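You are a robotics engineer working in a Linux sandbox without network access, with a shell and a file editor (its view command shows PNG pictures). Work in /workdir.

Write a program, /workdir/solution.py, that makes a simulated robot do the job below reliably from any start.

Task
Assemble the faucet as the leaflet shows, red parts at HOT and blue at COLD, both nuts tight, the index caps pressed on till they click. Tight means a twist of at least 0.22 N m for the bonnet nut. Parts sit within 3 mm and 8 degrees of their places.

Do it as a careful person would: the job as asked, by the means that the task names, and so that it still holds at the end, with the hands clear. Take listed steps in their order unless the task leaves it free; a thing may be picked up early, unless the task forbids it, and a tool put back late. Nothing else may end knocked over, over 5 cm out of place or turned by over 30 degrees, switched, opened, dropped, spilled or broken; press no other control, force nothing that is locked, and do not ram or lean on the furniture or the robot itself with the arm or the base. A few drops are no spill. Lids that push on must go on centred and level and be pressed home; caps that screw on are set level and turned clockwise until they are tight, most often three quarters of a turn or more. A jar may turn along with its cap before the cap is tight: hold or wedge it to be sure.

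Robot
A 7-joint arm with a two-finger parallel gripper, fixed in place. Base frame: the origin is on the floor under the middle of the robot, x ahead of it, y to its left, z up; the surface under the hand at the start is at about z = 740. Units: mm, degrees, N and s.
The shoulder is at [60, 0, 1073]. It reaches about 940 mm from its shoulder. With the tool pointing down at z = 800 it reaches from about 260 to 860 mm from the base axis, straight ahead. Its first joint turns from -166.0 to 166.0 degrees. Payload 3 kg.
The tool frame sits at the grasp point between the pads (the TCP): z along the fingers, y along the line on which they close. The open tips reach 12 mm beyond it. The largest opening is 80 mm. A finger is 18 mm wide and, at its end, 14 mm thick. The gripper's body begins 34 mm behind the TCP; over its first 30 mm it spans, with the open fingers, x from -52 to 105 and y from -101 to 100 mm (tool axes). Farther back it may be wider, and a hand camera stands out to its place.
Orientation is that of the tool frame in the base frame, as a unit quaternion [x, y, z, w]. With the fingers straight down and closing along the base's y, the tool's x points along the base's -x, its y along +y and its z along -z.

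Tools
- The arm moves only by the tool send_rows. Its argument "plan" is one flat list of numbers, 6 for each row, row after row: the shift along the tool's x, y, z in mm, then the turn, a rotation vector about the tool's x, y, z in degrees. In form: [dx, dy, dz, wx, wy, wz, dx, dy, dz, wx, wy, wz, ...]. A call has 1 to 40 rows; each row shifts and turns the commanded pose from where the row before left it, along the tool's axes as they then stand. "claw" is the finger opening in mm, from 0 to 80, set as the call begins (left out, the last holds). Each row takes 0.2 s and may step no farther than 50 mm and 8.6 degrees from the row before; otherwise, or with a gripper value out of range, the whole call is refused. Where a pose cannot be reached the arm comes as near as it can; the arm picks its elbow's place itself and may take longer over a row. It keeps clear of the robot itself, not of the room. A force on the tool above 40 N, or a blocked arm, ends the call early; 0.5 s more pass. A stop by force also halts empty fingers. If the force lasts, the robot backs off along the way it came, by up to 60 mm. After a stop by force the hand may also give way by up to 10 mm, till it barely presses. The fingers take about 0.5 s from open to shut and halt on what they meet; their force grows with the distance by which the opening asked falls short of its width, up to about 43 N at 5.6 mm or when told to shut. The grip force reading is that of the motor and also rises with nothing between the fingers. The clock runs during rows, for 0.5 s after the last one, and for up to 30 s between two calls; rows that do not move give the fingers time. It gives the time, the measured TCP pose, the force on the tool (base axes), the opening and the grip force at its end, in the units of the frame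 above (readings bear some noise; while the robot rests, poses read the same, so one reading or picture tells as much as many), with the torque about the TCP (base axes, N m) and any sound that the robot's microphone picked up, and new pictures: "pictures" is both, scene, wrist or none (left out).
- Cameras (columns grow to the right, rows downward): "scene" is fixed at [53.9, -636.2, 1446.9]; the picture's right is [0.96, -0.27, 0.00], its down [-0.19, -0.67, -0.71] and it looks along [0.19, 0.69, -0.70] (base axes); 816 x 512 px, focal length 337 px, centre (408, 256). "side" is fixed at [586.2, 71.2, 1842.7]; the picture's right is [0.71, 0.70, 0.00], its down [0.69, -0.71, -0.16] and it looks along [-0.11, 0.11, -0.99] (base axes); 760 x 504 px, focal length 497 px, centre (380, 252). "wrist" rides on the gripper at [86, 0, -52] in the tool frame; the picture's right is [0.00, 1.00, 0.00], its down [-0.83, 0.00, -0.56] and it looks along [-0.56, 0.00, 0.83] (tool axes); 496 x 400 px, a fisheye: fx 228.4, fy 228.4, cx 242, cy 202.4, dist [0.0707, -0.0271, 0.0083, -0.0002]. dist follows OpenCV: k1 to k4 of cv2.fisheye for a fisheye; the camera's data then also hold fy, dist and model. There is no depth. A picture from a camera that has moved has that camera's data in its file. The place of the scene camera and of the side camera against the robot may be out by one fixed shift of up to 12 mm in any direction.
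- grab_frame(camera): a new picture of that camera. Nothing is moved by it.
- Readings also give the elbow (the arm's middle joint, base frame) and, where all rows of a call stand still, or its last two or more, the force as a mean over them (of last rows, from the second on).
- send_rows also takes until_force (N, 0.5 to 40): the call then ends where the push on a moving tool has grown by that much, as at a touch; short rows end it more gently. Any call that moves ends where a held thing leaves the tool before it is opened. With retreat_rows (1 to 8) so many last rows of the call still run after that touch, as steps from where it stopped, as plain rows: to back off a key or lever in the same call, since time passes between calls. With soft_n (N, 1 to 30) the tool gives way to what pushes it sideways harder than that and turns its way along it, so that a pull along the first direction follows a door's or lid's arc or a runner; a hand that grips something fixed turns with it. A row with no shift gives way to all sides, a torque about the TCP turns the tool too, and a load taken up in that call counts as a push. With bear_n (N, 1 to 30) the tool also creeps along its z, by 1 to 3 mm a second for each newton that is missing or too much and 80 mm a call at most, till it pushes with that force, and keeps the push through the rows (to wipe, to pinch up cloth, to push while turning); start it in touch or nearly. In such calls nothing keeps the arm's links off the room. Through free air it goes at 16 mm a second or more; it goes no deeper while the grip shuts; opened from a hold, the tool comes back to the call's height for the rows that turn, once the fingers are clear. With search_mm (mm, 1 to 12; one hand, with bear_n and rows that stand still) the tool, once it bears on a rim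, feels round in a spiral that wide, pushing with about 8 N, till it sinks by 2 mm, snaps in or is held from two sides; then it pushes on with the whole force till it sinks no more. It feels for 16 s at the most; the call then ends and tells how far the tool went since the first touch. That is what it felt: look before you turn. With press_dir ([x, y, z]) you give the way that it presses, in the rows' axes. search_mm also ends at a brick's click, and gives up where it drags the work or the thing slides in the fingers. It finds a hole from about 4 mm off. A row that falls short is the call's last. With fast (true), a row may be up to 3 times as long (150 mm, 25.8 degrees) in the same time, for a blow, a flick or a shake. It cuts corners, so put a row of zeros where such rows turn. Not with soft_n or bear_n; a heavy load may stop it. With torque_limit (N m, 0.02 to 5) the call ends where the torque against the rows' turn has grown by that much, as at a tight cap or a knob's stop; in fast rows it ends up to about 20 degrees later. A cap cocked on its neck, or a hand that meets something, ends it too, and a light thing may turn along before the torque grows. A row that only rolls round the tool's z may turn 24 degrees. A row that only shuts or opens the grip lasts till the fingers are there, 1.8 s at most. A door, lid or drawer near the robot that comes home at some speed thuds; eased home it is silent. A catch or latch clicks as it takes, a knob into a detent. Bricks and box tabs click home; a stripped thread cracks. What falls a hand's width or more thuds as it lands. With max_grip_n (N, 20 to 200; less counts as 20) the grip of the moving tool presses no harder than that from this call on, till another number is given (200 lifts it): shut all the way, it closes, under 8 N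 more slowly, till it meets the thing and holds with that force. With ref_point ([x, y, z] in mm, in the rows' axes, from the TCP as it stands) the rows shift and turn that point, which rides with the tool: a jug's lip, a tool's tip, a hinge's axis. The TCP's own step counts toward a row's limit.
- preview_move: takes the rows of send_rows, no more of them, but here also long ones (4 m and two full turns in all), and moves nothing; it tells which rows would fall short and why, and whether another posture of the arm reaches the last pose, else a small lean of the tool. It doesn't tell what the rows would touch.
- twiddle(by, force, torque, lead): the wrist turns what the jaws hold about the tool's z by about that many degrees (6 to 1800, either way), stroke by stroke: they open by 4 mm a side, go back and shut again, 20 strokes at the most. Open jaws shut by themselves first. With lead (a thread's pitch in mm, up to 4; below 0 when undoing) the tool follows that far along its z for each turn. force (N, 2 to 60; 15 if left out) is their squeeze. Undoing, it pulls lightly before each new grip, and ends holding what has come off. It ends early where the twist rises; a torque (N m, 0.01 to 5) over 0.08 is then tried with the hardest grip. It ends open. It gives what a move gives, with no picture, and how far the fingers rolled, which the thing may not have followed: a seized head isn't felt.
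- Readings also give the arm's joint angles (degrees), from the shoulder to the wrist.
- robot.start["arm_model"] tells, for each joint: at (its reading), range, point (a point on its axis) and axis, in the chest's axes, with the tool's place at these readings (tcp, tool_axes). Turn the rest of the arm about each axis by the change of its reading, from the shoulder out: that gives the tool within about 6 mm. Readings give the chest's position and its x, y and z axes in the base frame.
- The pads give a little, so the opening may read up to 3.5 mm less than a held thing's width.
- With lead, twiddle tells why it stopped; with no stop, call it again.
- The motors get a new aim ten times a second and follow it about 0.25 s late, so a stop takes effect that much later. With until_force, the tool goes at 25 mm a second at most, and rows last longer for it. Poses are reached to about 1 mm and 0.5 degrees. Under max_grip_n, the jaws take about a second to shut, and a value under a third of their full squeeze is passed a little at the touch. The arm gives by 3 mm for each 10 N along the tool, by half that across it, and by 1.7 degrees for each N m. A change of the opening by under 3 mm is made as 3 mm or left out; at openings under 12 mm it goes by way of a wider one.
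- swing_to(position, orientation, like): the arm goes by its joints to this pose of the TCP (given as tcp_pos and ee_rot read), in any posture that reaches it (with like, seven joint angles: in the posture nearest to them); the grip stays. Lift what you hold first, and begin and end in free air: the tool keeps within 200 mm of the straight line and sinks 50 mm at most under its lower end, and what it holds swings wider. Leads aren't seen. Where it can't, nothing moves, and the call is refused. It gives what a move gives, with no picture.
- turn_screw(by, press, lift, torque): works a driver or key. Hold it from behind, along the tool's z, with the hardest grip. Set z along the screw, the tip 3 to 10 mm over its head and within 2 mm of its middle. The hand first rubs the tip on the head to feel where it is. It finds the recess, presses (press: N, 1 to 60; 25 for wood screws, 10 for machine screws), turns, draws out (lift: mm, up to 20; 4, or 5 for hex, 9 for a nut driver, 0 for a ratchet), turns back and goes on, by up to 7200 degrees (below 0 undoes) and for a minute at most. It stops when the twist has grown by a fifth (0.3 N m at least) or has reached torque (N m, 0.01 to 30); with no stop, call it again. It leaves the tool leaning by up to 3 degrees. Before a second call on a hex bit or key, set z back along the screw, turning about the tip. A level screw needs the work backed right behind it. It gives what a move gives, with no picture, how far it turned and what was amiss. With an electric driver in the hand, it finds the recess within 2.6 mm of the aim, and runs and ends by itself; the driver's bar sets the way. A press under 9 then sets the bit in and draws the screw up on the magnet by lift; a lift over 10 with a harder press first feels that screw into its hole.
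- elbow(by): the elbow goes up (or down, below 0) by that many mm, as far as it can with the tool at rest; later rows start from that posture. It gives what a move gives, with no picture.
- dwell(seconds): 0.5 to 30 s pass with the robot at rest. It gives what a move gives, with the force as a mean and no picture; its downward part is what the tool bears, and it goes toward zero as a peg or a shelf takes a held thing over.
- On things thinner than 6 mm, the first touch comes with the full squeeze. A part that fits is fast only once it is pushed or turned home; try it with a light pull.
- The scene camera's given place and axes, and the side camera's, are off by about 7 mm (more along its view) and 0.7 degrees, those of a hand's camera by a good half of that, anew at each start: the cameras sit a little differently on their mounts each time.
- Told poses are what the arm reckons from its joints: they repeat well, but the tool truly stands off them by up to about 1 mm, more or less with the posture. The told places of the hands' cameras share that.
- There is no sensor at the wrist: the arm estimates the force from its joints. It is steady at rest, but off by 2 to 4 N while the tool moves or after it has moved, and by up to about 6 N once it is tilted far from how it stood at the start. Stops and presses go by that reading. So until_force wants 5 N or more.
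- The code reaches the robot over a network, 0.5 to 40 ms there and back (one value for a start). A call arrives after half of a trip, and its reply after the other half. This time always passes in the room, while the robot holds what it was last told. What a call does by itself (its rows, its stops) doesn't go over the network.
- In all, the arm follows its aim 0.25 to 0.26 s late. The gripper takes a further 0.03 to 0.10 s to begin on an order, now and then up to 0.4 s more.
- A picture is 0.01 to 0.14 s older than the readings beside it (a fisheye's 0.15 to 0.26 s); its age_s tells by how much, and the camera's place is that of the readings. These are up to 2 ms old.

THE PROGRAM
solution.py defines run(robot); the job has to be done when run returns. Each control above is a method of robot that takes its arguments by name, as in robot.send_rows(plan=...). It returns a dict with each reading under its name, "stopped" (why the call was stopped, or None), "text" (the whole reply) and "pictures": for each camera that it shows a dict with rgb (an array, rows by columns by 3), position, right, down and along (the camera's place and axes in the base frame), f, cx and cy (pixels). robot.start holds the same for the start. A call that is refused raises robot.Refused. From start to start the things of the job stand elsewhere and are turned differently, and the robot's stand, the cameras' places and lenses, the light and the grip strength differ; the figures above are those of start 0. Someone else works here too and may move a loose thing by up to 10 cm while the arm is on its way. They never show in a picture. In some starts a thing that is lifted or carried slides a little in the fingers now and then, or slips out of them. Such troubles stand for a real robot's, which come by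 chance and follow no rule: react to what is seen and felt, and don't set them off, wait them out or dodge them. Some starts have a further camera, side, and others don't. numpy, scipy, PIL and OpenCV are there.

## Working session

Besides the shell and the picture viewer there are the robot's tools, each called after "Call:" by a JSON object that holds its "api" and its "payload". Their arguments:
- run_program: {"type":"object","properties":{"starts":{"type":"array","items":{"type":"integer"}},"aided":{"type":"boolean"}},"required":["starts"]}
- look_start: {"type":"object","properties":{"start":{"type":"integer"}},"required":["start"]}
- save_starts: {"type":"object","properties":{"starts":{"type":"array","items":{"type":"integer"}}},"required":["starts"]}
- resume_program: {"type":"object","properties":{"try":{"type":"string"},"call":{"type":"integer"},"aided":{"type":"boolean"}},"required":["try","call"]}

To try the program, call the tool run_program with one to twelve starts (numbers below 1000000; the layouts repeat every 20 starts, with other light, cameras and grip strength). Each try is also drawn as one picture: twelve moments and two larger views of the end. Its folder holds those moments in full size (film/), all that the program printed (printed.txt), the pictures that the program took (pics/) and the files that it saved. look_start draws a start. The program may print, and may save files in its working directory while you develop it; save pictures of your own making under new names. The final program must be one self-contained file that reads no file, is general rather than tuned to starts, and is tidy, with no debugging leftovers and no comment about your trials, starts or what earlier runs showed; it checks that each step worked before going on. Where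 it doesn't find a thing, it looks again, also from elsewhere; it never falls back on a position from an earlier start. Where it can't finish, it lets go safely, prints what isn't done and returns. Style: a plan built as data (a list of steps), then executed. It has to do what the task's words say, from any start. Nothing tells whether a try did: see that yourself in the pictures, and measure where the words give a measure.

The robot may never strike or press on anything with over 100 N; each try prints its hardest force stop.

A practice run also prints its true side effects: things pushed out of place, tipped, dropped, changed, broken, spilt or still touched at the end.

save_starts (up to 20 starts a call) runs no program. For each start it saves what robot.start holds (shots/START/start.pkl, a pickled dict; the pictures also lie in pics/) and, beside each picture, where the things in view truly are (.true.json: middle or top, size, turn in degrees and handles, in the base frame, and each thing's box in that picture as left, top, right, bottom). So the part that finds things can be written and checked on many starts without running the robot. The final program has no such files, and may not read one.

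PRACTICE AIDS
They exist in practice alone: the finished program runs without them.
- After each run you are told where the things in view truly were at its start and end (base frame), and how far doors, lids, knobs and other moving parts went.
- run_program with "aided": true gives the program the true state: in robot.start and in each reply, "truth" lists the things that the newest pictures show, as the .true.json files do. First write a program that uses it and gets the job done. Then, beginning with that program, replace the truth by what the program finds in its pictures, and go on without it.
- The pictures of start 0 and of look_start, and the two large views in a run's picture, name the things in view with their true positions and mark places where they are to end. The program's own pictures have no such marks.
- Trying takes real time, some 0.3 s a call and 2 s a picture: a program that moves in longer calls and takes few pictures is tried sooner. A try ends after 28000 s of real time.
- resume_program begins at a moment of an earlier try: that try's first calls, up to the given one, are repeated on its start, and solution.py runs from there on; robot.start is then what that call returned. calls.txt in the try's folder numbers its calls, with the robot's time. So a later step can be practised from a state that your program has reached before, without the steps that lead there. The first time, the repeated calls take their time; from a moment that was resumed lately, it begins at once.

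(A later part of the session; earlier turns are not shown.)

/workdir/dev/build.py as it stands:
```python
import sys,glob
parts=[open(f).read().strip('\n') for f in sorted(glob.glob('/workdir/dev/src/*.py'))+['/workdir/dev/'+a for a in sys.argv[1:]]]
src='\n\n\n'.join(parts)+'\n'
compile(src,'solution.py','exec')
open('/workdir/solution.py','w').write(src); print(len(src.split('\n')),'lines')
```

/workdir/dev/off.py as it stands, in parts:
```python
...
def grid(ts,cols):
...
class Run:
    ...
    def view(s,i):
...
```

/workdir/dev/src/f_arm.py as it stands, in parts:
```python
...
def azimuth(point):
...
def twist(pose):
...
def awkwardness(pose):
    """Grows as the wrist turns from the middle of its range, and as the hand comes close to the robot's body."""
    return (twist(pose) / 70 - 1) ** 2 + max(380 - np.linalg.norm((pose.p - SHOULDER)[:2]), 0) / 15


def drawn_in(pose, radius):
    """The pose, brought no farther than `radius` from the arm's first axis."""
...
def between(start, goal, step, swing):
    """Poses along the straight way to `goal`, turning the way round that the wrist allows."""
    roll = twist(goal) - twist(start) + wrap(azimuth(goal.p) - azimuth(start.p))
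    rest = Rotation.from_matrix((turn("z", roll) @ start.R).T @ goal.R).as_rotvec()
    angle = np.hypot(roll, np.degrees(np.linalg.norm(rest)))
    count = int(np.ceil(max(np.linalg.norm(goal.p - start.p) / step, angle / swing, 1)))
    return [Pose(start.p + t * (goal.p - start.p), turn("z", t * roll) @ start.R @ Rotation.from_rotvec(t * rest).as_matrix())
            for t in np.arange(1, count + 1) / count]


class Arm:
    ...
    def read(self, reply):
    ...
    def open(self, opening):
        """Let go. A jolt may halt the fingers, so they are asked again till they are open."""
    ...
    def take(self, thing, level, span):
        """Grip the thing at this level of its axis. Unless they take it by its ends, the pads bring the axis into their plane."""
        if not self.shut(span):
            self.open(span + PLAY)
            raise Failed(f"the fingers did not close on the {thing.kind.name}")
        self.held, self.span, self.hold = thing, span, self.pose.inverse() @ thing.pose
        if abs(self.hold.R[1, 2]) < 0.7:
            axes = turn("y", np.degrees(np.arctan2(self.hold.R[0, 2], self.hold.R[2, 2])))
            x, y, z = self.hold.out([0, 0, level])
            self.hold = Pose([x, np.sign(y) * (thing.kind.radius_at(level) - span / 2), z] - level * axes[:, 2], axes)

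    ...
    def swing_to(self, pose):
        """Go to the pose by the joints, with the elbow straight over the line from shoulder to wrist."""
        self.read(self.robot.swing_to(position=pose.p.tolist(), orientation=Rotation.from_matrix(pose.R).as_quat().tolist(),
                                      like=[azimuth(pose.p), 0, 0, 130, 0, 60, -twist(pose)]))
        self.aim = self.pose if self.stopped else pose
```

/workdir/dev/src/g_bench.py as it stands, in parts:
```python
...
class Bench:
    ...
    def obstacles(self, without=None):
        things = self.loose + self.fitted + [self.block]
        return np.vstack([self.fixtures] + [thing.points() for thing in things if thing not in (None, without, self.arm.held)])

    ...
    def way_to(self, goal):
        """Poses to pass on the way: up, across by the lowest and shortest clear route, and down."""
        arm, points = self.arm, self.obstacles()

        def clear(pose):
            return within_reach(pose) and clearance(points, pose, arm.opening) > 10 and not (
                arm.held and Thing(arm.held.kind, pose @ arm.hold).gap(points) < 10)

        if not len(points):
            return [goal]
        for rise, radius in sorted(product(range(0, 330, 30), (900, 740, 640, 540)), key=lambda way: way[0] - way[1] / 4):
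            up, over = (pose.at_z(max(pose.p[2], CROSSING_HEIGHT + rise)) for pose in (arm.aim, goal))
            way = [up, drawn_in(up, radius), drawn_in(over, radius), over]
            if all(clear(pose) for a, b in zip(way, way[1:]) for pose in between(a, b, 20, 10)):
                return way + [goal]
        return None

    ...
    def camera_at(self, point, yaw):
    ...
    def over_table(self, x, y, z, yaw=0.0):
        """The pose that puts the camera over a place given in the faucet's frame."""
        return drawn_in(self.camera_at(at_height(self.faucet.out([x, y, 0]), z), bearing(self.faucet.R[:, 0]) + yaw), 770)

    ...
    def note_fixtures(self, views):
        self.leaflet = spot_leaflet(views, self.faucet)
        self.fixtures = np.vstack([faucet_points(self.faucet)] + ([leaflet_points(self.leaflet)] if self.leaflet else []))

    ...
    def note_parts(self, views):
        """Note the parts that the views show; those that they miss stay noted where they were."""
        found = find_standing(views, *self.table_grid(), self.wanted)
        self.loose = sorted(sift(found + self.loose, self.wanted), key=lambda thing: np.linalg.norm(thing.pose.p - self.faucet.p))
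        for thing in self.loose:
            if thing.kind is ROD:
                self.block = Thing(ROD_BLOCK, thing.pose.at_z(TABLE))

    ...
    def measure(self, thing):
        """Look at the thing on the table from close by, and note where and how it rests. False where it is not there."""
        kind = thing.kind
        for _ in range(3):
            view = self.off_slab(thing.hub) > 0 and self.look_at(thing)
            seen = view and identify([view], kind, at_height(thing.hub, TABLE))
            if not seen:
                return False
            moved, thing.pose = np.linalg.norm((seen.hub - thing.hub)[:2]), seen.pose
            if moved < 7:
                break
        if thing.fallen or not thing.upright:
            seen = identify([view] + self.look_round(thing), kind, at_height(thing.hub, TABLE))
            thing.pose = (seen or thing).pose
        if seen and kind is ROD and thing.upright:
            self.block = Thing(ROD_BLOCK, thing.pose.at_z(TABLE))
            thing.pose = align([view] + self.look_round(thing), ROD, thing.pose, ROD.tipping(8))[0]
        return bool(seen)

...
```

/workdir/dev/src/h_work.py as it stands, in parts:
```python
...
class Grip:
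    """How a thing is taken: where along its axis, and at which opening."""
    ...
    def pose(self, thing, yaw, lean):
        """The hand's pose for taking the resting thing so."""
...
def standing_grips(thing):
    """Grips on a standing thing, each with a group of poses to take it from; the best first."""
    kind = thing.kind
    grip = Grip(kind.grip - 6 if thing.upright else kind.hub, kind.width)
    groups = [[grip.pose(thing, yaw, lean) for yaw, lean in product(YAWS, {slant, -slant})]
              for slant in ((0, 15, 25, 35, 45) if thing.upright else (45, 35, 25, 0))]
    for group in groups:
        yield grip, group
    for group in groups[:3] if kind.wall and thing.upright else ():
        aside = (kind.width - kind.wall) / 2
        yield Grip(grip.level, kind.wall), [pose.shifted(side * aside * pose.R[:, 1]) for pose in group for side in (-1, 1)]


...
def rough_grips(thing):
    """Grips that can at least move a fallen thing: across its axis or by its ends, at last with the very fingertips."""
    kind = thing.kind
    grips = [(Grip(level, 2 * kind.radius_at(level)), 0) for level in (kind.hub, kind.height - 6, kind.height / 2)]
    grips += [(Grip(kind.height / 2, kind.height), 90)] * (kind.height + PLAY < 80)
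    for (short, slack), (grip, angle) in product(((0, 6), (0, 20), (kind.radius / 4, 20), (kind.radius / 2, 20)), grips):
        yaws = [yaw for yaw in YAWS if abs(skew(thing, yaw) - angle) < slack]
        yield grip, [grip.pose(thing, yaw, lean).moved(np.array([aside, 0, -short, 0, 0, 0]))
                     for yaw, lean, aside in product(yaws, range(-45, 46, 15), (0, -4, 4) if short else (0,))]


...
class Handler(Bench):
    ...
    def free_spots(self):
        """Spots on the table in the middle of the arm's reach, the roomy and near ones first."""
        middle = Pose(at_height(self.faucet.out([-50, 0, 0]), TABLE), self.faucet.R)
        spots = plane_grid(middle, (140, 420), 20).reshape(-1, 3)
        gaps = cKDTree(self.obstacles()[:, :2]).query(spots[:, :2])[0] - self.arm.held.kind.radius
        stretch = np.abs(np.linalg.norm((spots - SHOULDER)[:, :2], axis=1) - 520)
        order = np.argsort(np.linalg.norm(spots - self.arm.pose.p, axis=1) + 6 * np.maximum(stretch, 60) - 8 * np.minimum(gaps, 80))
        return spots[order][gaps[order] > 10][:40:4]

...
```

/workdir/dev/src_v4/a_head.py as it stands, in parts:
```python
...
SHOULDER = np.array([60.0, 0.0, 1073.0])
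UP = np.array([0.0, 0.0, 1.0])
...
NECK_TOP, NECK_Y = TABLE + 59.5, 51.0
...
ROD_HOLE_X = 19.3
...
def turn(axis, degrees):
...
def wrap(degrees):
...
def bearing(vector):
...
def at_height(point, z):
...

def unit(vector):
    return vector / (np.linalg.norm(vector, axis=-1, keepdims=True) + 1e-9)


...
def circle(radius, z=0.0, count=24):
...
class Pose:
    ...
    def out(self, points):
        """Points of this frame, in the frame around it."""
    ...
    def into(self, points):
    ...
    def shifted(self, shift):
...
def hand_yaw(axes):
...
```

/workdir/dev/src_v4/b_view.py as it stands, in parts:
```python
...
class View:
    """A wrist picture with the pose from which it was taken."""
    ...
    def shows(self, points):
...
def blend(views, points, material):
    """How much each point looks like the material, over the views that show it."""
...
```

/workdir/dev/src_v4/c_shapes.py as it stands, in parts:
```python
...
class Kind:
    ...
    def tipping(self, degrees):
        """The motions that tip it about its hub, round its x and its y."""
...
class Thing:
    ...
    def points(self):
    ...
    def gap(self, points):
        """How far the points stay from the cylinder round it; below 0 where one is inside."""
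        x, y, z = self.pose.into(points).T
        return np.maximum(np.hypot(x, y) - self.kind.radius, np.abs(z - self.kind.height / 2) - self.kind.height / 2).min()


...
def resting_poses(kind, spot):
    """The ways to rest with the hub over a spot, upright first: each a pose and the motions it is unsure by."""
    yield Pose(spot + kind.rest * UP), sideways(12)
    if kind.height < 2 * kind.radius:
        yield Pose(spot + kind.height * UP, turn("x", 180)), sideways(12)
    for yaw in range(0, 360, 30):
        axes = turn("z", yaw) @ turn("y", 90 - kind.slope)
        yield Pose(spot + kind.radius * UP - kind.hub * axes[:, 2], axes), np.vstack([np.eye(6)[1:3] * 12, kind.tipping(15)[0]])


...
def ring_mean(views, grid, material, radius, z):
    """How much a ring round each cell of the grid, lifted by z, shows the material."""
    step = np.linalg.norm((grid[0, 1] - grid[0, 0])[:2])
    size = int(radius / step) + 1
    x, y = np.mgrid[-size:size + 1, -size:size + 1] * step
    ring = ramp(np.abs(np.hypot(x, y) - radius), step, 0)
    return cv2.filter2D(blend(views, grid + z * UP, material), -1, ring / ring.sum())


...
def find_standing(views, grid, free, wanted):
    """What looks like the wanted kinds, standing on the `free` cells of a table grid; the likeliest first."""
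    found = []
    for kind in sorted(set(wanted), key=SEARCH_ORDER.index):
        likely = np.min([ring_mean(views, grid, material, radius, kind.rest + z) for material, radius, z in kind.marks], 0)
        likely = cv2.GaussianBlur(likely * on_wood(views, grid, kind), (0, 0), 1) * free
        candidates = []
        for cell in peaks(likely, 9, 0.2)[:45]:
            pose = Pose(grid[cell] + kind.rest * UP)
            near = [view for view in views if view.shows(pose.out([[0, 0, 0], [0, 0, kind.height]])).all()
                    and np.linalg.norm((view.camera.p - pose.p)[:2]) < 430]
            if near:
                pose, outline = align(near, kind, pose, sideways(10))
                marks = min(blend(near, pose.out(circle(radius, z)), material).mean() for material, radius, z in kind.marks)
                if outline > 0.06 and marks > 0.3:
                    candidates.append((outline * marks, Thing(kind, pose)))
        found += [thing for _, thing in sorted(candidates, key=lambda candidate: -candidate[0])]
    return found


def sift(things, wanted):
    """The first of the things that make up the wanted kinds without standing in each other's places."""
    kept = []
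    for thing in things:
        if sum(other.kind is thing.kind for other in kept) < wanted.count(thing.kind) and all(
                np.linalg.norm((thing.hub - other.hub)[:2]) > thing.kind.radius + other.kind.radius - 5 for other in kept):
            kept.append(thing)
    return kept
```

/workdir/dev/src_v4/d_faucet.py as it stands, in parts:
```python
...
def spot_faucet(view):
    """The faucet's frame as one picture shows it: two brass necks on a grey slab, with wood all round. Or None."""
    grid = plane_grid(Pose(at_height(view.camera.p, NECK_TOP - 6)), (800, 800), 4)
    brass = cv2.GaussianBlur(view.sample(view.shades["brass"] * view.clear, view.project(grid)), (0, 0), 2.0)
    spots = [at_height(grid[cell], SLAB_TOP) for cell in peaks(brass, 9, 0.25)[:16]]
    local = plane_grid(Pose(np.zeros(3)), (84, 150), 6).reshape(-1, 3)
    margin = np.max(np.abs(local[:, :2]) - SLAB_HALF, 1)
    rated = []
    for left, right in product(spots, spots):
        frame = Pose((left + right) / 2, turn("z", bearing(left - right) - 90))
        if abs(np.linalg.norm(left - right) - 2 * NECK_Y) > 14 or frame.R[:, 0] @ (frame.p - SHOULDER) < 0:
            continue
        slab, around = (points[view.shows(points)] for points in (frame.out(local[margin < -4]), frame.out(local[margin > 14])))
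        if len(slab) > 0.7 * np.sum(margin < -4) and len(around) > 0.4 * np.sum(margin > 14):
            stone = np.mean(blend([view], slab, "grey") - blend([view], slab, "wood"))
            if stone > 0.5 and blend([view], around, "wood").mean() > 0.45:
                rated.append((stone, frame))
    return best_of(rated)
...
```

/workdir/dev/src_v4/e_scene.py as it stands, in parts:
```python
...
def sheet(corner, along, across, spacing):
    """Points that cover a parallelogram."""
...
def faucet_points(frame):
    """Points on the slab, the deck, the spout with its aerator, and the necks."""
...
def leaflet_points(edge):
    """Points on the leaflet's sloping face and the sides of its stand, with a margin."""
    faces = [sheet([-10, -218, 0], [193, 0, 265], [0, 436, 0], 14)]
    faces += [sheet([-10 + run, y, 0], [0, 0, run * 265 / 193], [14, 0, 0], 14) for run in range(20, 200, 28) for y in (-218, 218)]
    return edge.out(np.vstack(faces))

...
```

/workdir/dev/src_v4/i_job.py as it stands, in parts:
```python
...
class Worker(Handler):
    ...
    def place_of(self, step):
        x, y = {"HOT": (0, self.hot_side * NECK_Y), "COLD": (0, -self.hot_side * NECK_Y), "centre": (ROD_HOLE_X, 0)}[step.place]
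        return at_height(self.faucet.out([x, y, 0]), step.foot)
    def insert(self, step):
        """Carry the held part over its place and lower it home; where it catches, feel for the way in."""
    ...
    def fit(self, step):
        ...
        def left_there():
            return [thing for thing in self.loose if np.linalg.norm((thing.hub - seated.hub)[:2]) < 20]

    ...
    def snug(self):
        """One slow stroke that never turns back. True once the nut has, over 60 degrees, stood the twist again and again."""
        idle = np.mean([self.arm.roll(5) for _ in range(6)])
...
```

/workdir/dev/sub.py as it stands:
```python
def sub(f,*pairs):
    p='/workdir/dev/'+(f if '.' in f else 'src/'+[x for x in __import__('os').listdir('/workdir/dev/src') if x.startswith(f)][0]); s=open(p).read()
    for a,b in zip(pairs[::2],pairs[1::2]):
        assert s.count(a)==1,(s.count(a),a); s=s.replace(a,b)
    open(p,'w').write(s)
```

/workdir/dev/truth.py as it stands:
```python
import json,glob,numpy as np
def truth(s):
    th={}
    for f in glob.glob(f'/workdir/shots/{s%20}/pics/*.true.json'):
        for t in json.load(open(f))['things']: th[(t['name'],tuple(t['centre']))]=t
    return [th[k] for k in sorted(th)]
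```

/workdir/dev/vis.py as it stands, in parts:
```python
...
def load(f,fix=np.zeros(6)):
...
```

```bash
cd /workdir/dev; python chk.py 047; python t24.py 047; cat chk.py; cat t24.py
```

```text
047_start230 12 [(('lift rod', -1), array([  28.7, -338.4,   70. ]), 2)]
047_start231 12 [(('lift rod', -1), array([-121.4, -395.6,   70. ]), 1)]
047_start232 12 [(('lift rod', -1), array([ -36.2, -249.8,   70. ]), 1), (('lift rod', 0), array([17.4,  1.1, 45. ]), 3)]
047_start233 12 [(('lift rod', -1), array([  18.5, -353.3,   70. ]), 1), (('lift rod', 0), array([19.6, -1.8, 45. ]), 4)]
047_start234 12 [(('lift rod', -1), array([   9.1, -332.8,   70. ]), 2), (('lift rod', 0), array([20.9,  0.9, 45. ]), 3)]
047_start235 12 [(('lift rod', -1), array([ -16.1, -251. ,   71. ]), 2)]
047_start236 12 [(('lift rod', -1), array([  -5.2, -311.5,   71. ]), 2)]
047_start237 12 [(('lift rod', -1), array([ -43.1, -236.6,   70. ]), 1), (('lift rod', 0), array([20.7,  2.4, 45. ]), 3)]
047_start238 12 [(('lift rod', -1), array([ -40.8, -337.1,   70. ]), 0)]
047_start243 12 [(('lift rod', -1), array([ -64., -222.,   70.]), 2), (('lift rod', 0), array([17.,  2., 45.]), 4)]
047_start244 12 [(('lift rod', -1), array([   1. , -392.8,   70. ]), 1), (('lift rod', 0), array([20.7, -0.7, 45. ]), 4)]
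047_start256 12 [(('lift rod', -1), array([  -3.3, -312.9,   70. ]), 0)]
230 35.4/22 tot 1098 z 805.0 n 28 16 20 -5 -3 35 21 9 9 -6 -11 30
230 36.0/22 tot 1097 z 805.0 n 27 -3 -4 36 19 18 -1 24 5 -5 24 27
231 35.4/30 tot 1100 z 805.0 n 28 47 36 28 9 -7 48 46 25 29 14 -2
231 35.0/30 tot 1099 z 805.0 n 28 30 16 8 3 -8 47 39 38 26 23 10
232 35.8/32 tot 1101 z 805.0 n 26 66 43 43 32 24 12 52 46 51 17 11
232 36.0/29 tot 1099 z 805.0 n 27 24 44 48 30 32 29 18 7 48 46 12
233 35.8/29 tot 1099 z 805.0 n 29 57 66 49 42 19 13 44 41 27 28 7
233 35.2/31 tot 1101 z 805.0 n 29 71 44 15 6 -0 64 36 38 24 20 10
234 35.6/25 tot 1098 z 805.0 n 30 38 34 26 8 -1 31 47 26 20 15 -8
234 35.5/27 tot 1098 z 805.0 n 26 46 25 25 9 -1 41 37 28 37 9 -4
235 35.1/34 tot 1101 z 805.0 n 26 8 13 35 49 56 49 29 16 14 14 59
235 35.1/31 tot 1101 z 805.0 n 26 21 9 28 47 64 33 40 13 8 4 45
236 35.7/28 tot 1101 z 805.0 n 28 9 -3 43 25 30 13 24 16 -33 34 23
236 36.0/29 tot 1101 z 805.0 n 27 -10 44 42 50 24 18 24 8 6 52 38
237 35.2/24 tot 1097 z 805.0 n 26 29 13 6 4 36 28 28 19 20 -8 43
237 35.6/24 tot 1099 z 805.0 n 25 26 36 22 6 -9 32 38 5 16 1 -6
238 35.5/28 tot 1098 z 805.0 n 27 32 24 -3 42 48 41 22 14 -6 17 24
238 35.2/27 tot 1099 z 805.0 n 29 46 46 36 16 0 48 36 26 12 2 -10
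243 35.8/29 tot 1100 z 805.0 n 24 44 45 51 66 52 33 28 22 24 42 56
243 35.8/29 tot 1101 z 805.0 n 27 37 14 11 33 16 0 60 37 21 30 10
244 35.8/22 tot 1098 z 805.0 n 28 46 38 37 22 8 -1 32 35 21 19 5
244 35.2/23 tot 1094 z 805.0 n 30 35 20 18 9 3 45 38 31 26 13 -5
256 35.1/32 tot 1101 z 805.0 n 26 34 25 16 -1 -8 47 36 24 29 6 -7
256 35.4/33 tot 1100 z 805.0 n 29 50 25 18 18 2 43 45 18 30 1 -9
from off import *
Z={'cartridge':819,'nut':805,'collar':800,'knob':832,'cap':852,'rod':810.5}
for n in sorted(glob.glob('/workdir/runs/'+sys.argv[1]+'*')):
    r=Run(n); last={}
    for c in r.calls[-25:]:
        for t in c['truth'] or []:
            if t['name'] in NAMES:
                y=r.frame.into(t['centre']); last[t['name'],int(np.sign(round(y[1]/30)))]=(y,t)
    bad=[(k,y.round(1),t['tilt']) for k,(y,t) in last.items() if t['tilt']>2 or abs(y[2]+765-Z[k[0].split()[-1]])>1.1 or np.hypot(y[0]-19.3*(k[1]==0),y[1]-51*k[1])>2.2]
    print(n[-12:],len(last),bad)
from off import *
import sys
for n in sorted(glob.glob('/workdir/runs/%s_*'%sys.argv[1])):
    r=Run(n); L=open(n+'/log.txt').read().split('\n'); tz={int(l.split()[0]):float(l.split('Tz ')[1].split()[0]) for l in L if 'Tz ' in l}
    def nut(c): return min([t for t in c['truth'] if t['name']=='bonnet nut'],key=lambda t:np.linalg.norm((t['centre']-c['p'])[:2]))
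    tot=None
    for i,c in enumerate(r.calls):
        if 'insert' in c['st'] and c['held'] and c['held'][0]=='bonnet nut': last=nut(c)['yaw']; tot=0; T=[]; g=''
        elif tot is not None and 'tighten' in c['st']:
            y=nut(c)['yaw']; tot+=(last-y+60)%360-60; last=y; z=nut(c)['centre'][2]
            if 'roll' in c['st']: T.append(tz[i]); g=[l for l in L if l.startswith('%d '%i)][0].split(' o ')[1].split()[0]
        elif tot:
            print(n[-3:],g,'tot %.0f z %.1f'%(tot,z),'n',len(T),*['%.0f'%(100*(t-np.mean(T[:6]))) for t in T[-11:]]); tot=None
```

```bash
cd /workdir/dev; cat > t62.py <<'E'
from off import *
rows=[]
for n in sorted(glob.glob('/workdir/runs/0[234]*/log.pkl')):
    try: r=Run(n[:-8])
    except Exception as e: continue
    if r.frame is None: continue
    R=turn('z',round(bearing(r.frame.R[:,0])/45)*45); q=r.frame.p@R
    T=[t for c in r.calls[-3:] for t in (c['truth'] or []) if t['name']=='lift rod' and abs(t['centre'][2]-810.5)<1.1]
    if not T: continue
    t=T[-1]; rows.append([*q[:2],*(np.array(t['centre'])@R)[:2],t['tilt'],bearing(R[:,0])])
A=np.array(rows); print(len(A))
np.set_printoptions(suppress=True,precision=1,linewidth=200)
for yaw in np.unique(A[:,5].round()):
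    B=A[A[:,5].round()==yaw]; off=np.angle(np.exp(2j*np.pi*B[:,:2]/50).mean(0))*50/2/np.pi; print(yaw,len(B),'grid offset',off)
    f=np.round((B[:,:2]-40)/50)*50+40; d=B[:,2:4]-f; print(' mean',d.mean(0)); e=np.hypot(d[:,0]-19.3,d[:,1]); print(' ',np.sort(e)[-12:], 'tilts',np.bincount(B[:,4].astype(int)))
E
python t62.py
```

```text
93
-45.0 5 grid offset [-10.2  -9.8]
 mean [18.9  0.1]
  [0.9 1.7 1.9 2.6 2.7] tilts [1 0 0 2 2]
0.0 42 grid offset [ -9.8 -10. ]
 mean [19.4  0.3]
  [2.  2.  2.  2.1 2.1 2.1 2.1 2.4 2.4 2.4 2.6 3. ] tilts [22  2  2  4 10  2]
45.0 46 grid offset [ -9.8 -10. ]
 mean [19.5  0.3]
  [2.3 2.3 2.3 2.3 2.3 2.3 2.4 2.4 2.5 2.5 2.5 2.8] tilts [15  0  1 16 14]
```

```bash
cd /workdir/dev; cat > t63.py <<'E'
from off import *
import sys
for n in sorted(glob.glob('/workdir/runs/04[47]*/log.pkl')):
    r=Run(n[:-8]); L=open(n[:-7]+'log.txt').read().split('\n'); F={int(l.split()[0]):l.split(' F ')[1].split(']')[0] for l in L if ' F ' in l}
    idx=[i for i,c in enumerate(r.calls) if c['held'] and c['held'][0]=='lift rod' and 'insert' in c['st']]
    if not idx: continue
    def rod(c):
        T=[t for t in (c['truth'] or []) if t['name']=='lift rod']; return T and T[0]
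    i=idx[-1]; c=r.calls[i]; hold=Pose(*c['held'][1:]); P=Pose(c['p'],c['R'])
    s=' '.join('%s:%s'%(r.calls[j]['st'][0][:4],rod(r.calls[j]) and (rod(r.calls[j])['tilt'],*r.frame.into(rod(r.calls[j])['centre'])[:2].round(1).tolist())) for j in [idx[0]]+list(range(i,i+3)))
    print(n[-11:-8],'lean %.1f'%(180-P.tilt),'yaw %.0f'%wrap(hand_yaw(P.R)-bearing(r.frame.R[:,0])),'z %.1f'%c['p'][2],'F',F[i],s)
E
python t63.py
```

```text
200 lean 0.9 yaw 90 z 849.4 F [-0.1  1.3  4.4 move:(1, 17.8, 0.1) move:(1, 18.8, 0.1) open:(3, 20.8, 1.1) move:(3, 20.8, 1.1)
201 lean 41.3 yaw 50 z 855.7 F [-1.2  1.9  2.9 move:(3, 18.9, -1.6) move:(1, 17.9, -0.6) open:(2, 17.9, -0.6) move:(2, 17.9, -0.6)
202 lean 0.6 yaw 95 z 848.8 F [0.2 0.7 2.2 move:(2, 19.6, -1.1) move:(1, 19.6, 0.4) open:(3, 19.6, 1.8) move:(3, 19.6, 1.8)
203 lean 0.3 yaw 90 z 848.5 F [ 1.5 -0.5  3.3 move:(1, 19.1, -0.2) move:(1, 19.1, -0.2) open:(3, 20.1, 0.8) move:(3, 20.1, 0.8)
204 lean 1.5 yaw 90 z 848.7 F [-0.2 -0.5  1.2 move:(2, 18.1, -1.0) move:(1, 19.1, -1.0) open:(4, 20.1, 1.0) move:(4, 20.1, 1.0)
205 lean 0.8 yaw 85 z 849.4 F [ 0.7 -1.2  2.  move:(1, 18.2, -0.4) move:(0, 18.9, -1.1) open:(0, 18.9, -1.1) move:(0, 18.9, -1.1)
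206 lean 2.3 yaw 85 z 849.0 F [-0.3  0.2  2.6 move:(2, 18.1, -0.0) move:(1, 18.8, 0.7) open:(3, 21.0, -1.4) move:(3, 21.0, -1.4)
207 lean 0.5 yaw 85 z 849.1 F [-1.6 -1.5  0.4 move:(1, 18.3, -1.5) move:(1, 19.8, -1.5) open:(0, 19.8, -1.5) move:(0, 19.8, -1.5)
208 lean 0.3 yaw 85 z 849.6 F [ 0.4 -1.5  2.4 move:(2, 18.3, -0.5) move:(1, 18.3, -0.5) open:(4, 20.5, 1.7) move:(4, 20.5, 1.7)
209 lean 0.7 yaw 85 z 848.8 F [-1.9 -0.9  7.2 move:(3, 18.6, -1.3) move:(0, 19.3, -0.6) open:(4, 17.9, 2.2) move:(4, 17.9, 2.2)
210 lean 0.4 yaw 90 z 849.4 F [-1.7 -0.5  8.8 move:(2, 20.3, -2.2) move:(1, 19.3, -0.2) open:(0, 19.3, -0.2) move:(0, 19.3, -0.2)
211 lean 1.3 yaw 90 z 849.3 F [1.1 0.9 0.7 move:(0, 19.2, 1.5) move:(0, 19.2, 1.5) open:(0, 19.2, 1.5) move:(0, 19.2, 1.5)
230 lean 1.3 yaw 90 z 849.1 F [-0.7 -0.2  2.4 move:(1, 18.9, -0.5) move:(1, 19.9, -0.4) open:(2, 20.9, 0.6) move:(2, 20.9, 0.6)
231 lean 0.4 yaw 90 z 850.6 F [-0.1 -0.1  2.2 move:(0, 19.6, -0.6) move:(0, 19.6, -0.6) open:(0, 19.6, -0.6) move:(0, 19.6, -0.6)
232 lean 1.5 yaw 85 z 848.9 F [-0.2  1.7  7.5 move:(2, 18.1, -1.0) feel:(0, 20.3, -0.3) open:(3, 17.4, 1.1) move:(3, 17.4, 1.1)
233 lean 0.6 yaw 95 z 849.9 F [1.1 1.6 1.2 move:(0, 19.6, 1.0) move:(0, 19.6, 1.0) open:(4, 19.6, -1.8) move:(4, 19.6, -1.8)
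234 lean 1.0 yaw 85 z 849.2 F [ 1.2 -0.6  2.2 move:(1, 18.8, 0.2) move:(1, 18.8, 0.2) open:(3, 20.9, 0.9) move:(3, 20.9, 0.9)
235 lean 0.8 yaw 90 z 848.6 F [0.9 1.2 3.3 move:(1, 19.2, -0.1) move:(1, 19.2, -0.1) open:(0, 19.2, -1.1) move:(0, 19.2, -1.1)
236 lean 1.5 yaw 90 z 849.2 F [0.4 0.7 2.9 move:(2, 18.5, -0.6) move:(1, 19.5, -0.6) open:(0, 20.5, -1.6) move:(0, 20.5, -1.6)
237 lean 1.4 yaw 85 z 851.1 F [ 0.9 -0.6 -0.1 move:(1, 19.3, -0.5) move:(1, 20.0, 0.2) open:(3, 20.7, 2.4) move:(3, 20.7, 2.4)
238 lean 2.8 yaw 90 z 849.4 F [-2.4  1.3  4.3 move:(2, 21.3, -0.1) move:(1, 20.3, 0.9) open:(0, 19.3, -0.1) move:(0, 19.3, -0.1)
243 lean 2.8 yaw 90 z 849.0 F [-1.3  2.6  5.4 move:(3, 19.0, -1.0) move:(1, 18.0, -1.0) open:(4, 17.0, 2.0) move:(4, 17.0, 2.0)
244 lean 0.5 yaw 90 z 849.5 F [-2.2  0.8  3.1 move:(1, 19.7, 1.3) move:(1, 18.7, 0.3) open:(4, 20.7, -0.7) move:(4, 20.7, -0.7)
256 lean 0.9 yaw 90 z 849.2 F [0.7 2.3 2.8 move:(1, 20.5, -1.8) move:(0, 19.5, -0.8) open:(0, 18.5, -0.9) move:(0, 18.5, 0.1)
```

```bash
cd /workdir/dev; python build.py; python -m pyflakes ../solution.py 2>&1 | head; awk 'length>120 {print FILENAME": "FNR": "length}' src/*.py; python - <<'E'
import ast,re
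s=open('/workdir/solution.py').read(); t=ast.parse(s)
names=set()
for n in ast.walk(t):
    if isinstance(n,(ast.FunctionDef,ast.ClassDef)): names.add(n.name)
    if isinstance(n,ast.Name) and isinstance(n.ctx,ast.Store): names.add(n.id)
    if isinstance(n,ast.Attribute) and isinstance(n.ctx,ast.Store): names.add(n.attr)
    if isinstance(n,ast.alias): names.add(n.asname or n.name)
    if isinstance(n,ast.arg): names.add(n.arg)
print([n for n in names if len(re.findall(r'\b%s\b'%re.escape(n),s))<2])
E
```

```text
1468 lines
python3.13: No module named pyflakes
src/c_shapes.py: 119: 123
src/c_shapes.py: 187: 128
src/c_shapes.py: 234: 123
src/c_shapes.py: 243: 124
src/c_shapes.py: 255: 123
src/d_faucet.py: 15: 128
src/e_scene.py: 22: 131
src/f_arm.py: 38: 126
src/f_arm.py: 126: 130
src/f_arm.py: 146: 124
src/g_bench.py: 24: 127
src/g_bench.py: 55: 122
src/g_bench.py: 94: 122
src/g_bench.py: 158: 122
src/g_bench.py: 175: 130
src/g_bench.py: 197: 121
src/h_work.py: 27: 124
src/h_work.py: 48: 121
src/h_work.py: 143: 132
src/i_job.py: 15: 128
src/i_job.py: 69: 125
['__matmul__', '__str__']
```

```bash
cd /workdir/dev; python - <<'E'
from sub import sub
sub('c',
'''        return np.maximum(np.hypot(x, y) - self.kind.radius, np.abs(z - self.kind.height / 2) - self.kind.height / 2).min()''',
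'''        return np.max([np.hypot(x, y) - self.kind.radius, z - self.kind.height, -z], 0).min()''',
'''        yield Pose(spot + kind.radius * UP - kind.hub * axes[:, 2], axes), np.vstack([np.eye(6)[1:3] * 12, kind.tipping(15)[0]])''',
'''        freedoms = np.vstack([np.eye(6)[1:3] * 12, kind.tipping(15)[0]])
        yield Pose(spot + kind.radius * UP - kind.hub * axes[:, 2], axes), freedoms''',
'''        likely = np.min([ring_mean(views, grid, material, radius, kind.rest + z) for material, radius, z in kind.marks], 0)''',
'''        likely = np.min([ring_mean(views, grid, shade, radius, kind.rest + z) for shade, radius, z in kind.marks], 0)''',
'''                marks = min(blend(near, pose.out(circle(radius, z)), material).mean() for material, radius, z in kind.marks)''',
'''                marks = min(blend(near, pose.out(circle(radius, z)), shade).mean() for shade, radius, z in kind.marks)''',
'''        if sum(other.kind is thing.kind for other in kept) < wanted.count(thing.kind) and all(
                np.linalg.norm((thing.hub - other.hub)[:2]) > thing.kind.radius + other.kind.radius - 5 for other in kept):
''',
'''        apart = all(distance(thing.hub, other.hub) > thing.kind.radius + other.kind.radius - 5 for other in kept)
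        if apart and sum(other.kind is thing.kind for other in kept) < wanted.count(thing.kind):
''',
'np.linalg.norm((view.camera.p - pose.p)[:2]) < 430','distance(view.camera.p, pose.p) < 430',
'step = np.linalg.norm((grid[0, 1] - grid[0, 0])[:2])','step = distance(grid[0, 1], grid[0, 0])')
sub('a','''def unit(vector):''','''def distance(a, b):
    """How far apart the points are, seen from above."""
    return np.linalg.norm((a - b)[..., :2], axis=-1)


def unit(vector):''')
sub('d','''        slab, around = (points[view.shows(points)] for points in (frame.out(local[margin < -4]), frame.out(local[margin > 14])))
''','''        points = frame.out(local)
        slab, around = (points[part & view.shows(points)] for part in (margin < -4, margin > 14))
''')
sub('e','''    faces += [sheet([-10 + run, y, 0], [0, 0, run * 265 / 193], [14, 0, 0], 14) for run in range(20, 200, 28) for y in (-218, 218)]''',
'''    faces += [sheet([-10 + run, y, 0], [0, 0, run * 265 / 193], [14, 0, 0], 14)
              for run in range(20, 200, 28) for y in (-218, 218)]''')
sub('f','''    return [Pose(start.p + t * (goal.p - start.p), turn("z", t * roll) @ start.R @ Rotation.from_rotvec(t * rest).as_matrix())
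            for t in np.arange(1, count + 1) / count]''',
'''    return [Pose(start.p + t * (goal.p - start.p),
                 turn("z", t * roll) @ start.R @ Rotation.from_rotvec(t * rest).as_matrix())
            for t in np.arange(1, count + 1) / count]''',
'''"""Grip the thing at this level of its axis. Unless they take it by its ends, the pads bring the axis into their plane."""''',
'''"""Grip the thing at this level of its axis. Pads that meet its mantle bring the axis into their plane."""''',
'''        self.read(self.robot.swing_to(position=pose.p.tolist(), orientation=Rotation.from_matrix(pose.R).as_quat().tolist(),
                                      like=[azimuth(pose.p), 0, 0, 130, 0, 60, -twist(pose)]))''',
'''        orientation = Rotation.from_matrix(pose.R).as_quat().tolist()
        posture = [azimuth(pose.p), 0, 0, 130, 0, 60, -twist(pose)]
        self.read(self.robot.swing_to(position=pose.p.tolist(), orientation=orientation, like=posture))''',
'max(380 - np.linalg.norm((pose.p - SHOULDER)[:2]), 0)','max(380 - distance(pose.p, SHOULDER), 0)')
sub('g','''        things = self.loose + self.fitted + [self.block]
        return np.vstack([self.fixtures] + [thing.points() for thing in things if thing not in (None, without, self.arm.held)])''',
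'''        things, spared = self.loose + self.fitted + [self.block], (None, without, self.arm.held)
        return np.vstack([self.fixtures] + [thing.points() for thing in things if thing not in spared])''',
'''        for rise, radius in sorted(product(range(0, 330, 30), (900, 740, 640, 540)), key=lambda way: way[0] - way[1] / 4):''',
'''        routes = product(range(0, 330, 30), (900, 740, 640, 540))
        for rise, radius in sorted(routes, key=lambda route: route[0] - route[1] / 4):''',
'''        return drawn_in(self.camera_at(at_height(self.faucet.out([x, y, 0]), z), bearing(self.faucet.R[:, 0]) + yaw), 770)''',
'''        point = at_height(self.faucet.out([x, y, 0]), z)
        return drawn_in(self.camera_at(point, bearing(self.faucet.R[:, 0]) + yaw), 770)''',
'''        self.fixtures = np.vstack([faucet_points(self.faucet)] + ([leaflet_points(self.leaflet)] if self.leaflet else []))''',
'''        self.fixtures = faucet_points(self.faucet)
        if self.leaflet:
            self.fixtures = np.vstack([self.fixtures, leaflet_points(self.leaflet)])''',
'''        self.loose = sorted(sift(found + self.loose, self.wanted), key=lambda thing: np.linalg.norm(thing.pose.p - self.faucet.p))''',
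'''        self.loose = sorted(sift(found + self.loose, self.wanted), key=lambda thing: distance(thing.hub, self.faucet.p))''',
'''"""Look at the thing on the table from close by, and note where and how it rests. False where it is not there."""''',
'''"""Look at the thing on the table from close by, and note where and how it rests. False if it isn't there."""''',
'moved, thing.pose = np.linalg.norm((seen.hub - thing.hub)[:2]), seen.pose','moved, thing.pose = distance(seen.hub, thing.hub), seen.pose')
sub('h','''        yield Grip(grip.level, kind.wall), [pose.shifted(side * aside * pose.R[:, 1]) for pose in group for side in (-1, 1)]''',
'''        poses = [pose.shifted(side * aside * pose.R[:, 1]) for pose in group for side in (-1, 1)]
        yield Grip(grip.level, kind.wall), poses''',
'''    for (short, slack), (grip, angle) in product(((0, 6), (0, 20), (kind.radius / 4, 20), (kind.radius / 2, 20)), grips):''',
'''    allowances = (0, 6), (0, 20), (kind.radius / 4, 20), (kind.radius / 2, 20)
    for (short, slack), (grip, angle) in product(allowances, grips):''',
'''        stretch = np.abs(np.linalg.norm((spots - SHOULDER)[:, :2], axis=1) - 520)
        order = np.argsort(np.linalg.norm(spots - self.arm.pose.p, axis=1) + 6 * np.maximum(stretch, 60) - 8 * np.minimum(gaps, 80))''',
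'''        away, stretch = np.linalg.norm(spots - self.arm.pose.p, axis=1), np.abs(distance(spots, SHOULDER) - 520)
        order = np.argsort(away + 6 * np.maximum(stretch, 60) - 8 * np.minimum(gaps, 80))''')
sub('i','''        x, y = {"HOT": (0, self.hot_side * NECK_Y), "COLD": (0, -self.hot_side * NECK_Y), "centre": (ROD_HOLE_X, 0)}[step.place]''',
'''        hot = self.hot_side * NECK_Y
        x, y = {"HOT": (0, hot), "COLD": (0, -hot), "centre": (ROD_HOLE_X, 0)}[step.place]''',
'''"""One slow stroke that never turns back. True once the nut has, over 60 degrees, stood the twist again and again."""''',
'''"""One slow stroke that never turns back. True once the nut has stood the twist repeatedly over 60 degrees."""''',
'np.linalg.norm((thing.hub - seated.hub)[:2]) < 20','distance(thing.hub, seated.hub) < 20')
E
python build.py; awk 'length>120 {print FILENAME": "FNR": "length}' src/*.py; grep -n ':2\])' src/*.py; python t25.py > t25_after2.txt 2>&1; diff <(cut -d' ' -f1,3- t25_after.txt) <(cut -d' ' -f1,3- t25_after2.txt) | tail -n +5
python - <<'E'
import sys; sys.path.insert(0,'/workdir/dev')
from off import *
for s in range(20):
    d=pickle.load(open(f'/workdir/shots/{s}/start.pkl','rb')); f=spot_faucet(View(d['pictures']['wrist'],80,np.zeros(6))); print(s, f and f.p.round(), end='; ')
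E
```

```text
1485 lines
src/c_shapes.py:52:        away = np.hypot(*eye[:2])
src/d_faucet.py:9:    margin = np.max(np.abs(local[:, :2]) - SLAB_HALF, 1)
src/d_faucet.py:64:            return np.r_[(points[::2] - points[1::2])[:, :2].ravel(), guess[:3] * 0.02, guess[3:] * 0.2]
src/e_scene.py:59:    beyond = np.abs(local[np.abs(local[:, :2]).max(1) < 140, None] - centres) - halves
src/g_bench.py:166:        return np.max(np.abs(self.faucet.into(points)[..., :2]) - SLAB_HALF, -1)
src/h_work.py:143:        gaps = cKDTree(self.obstacles()[:, :2]).query(spots[:, :2])[0] - self.arm.held.kind.radius
0 [581. 192. 765.]; 1 [ 581. -112.  765.]; 2 [380. 509. 765.]; 3 None; 4 [729.  52. 765.]; 5 [359. 475. 765.]; 6 None; 7 [559. 335. 765.]; 8 None; 9 [347. 480. 765.]; 10 [582. 144. 765.]; 11 [639.  92. 765.]; 12 [ 523. -387.  765.]; 13 [486. 479. 765.]; 14 None; 15 [636. 139. 765.]; 16 [583. 136. 765.]; 17 [319. 517. 765.]; 18 None; 19 [316. 583. 765.]; 
```

```bash
cd /workdir/dev; python build.py; cp ../solution.py final_candidate1.py; rm -rf src_v5; cp -r src src_v5; grep -n -i "truth\|open(\|pickle\|print" ../solution.py
```

```text
1485 lines
772:                self.open(self.span + PLAY)
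820:    def open(self, opening):
832:            self.open(span + PLAY)
1240:            arm.open(span + PLAY)
1245:        self.arm.open(self.arm.span + PLAY)
1392:                arm.open(opening)
1397:                arm.open(opening)
1401:            arm.open(opening)
1439:                print(f"{step}: {trouble}")
1482:            print("Not done:", "; ".join(map(str, PLAN[index:])))
```

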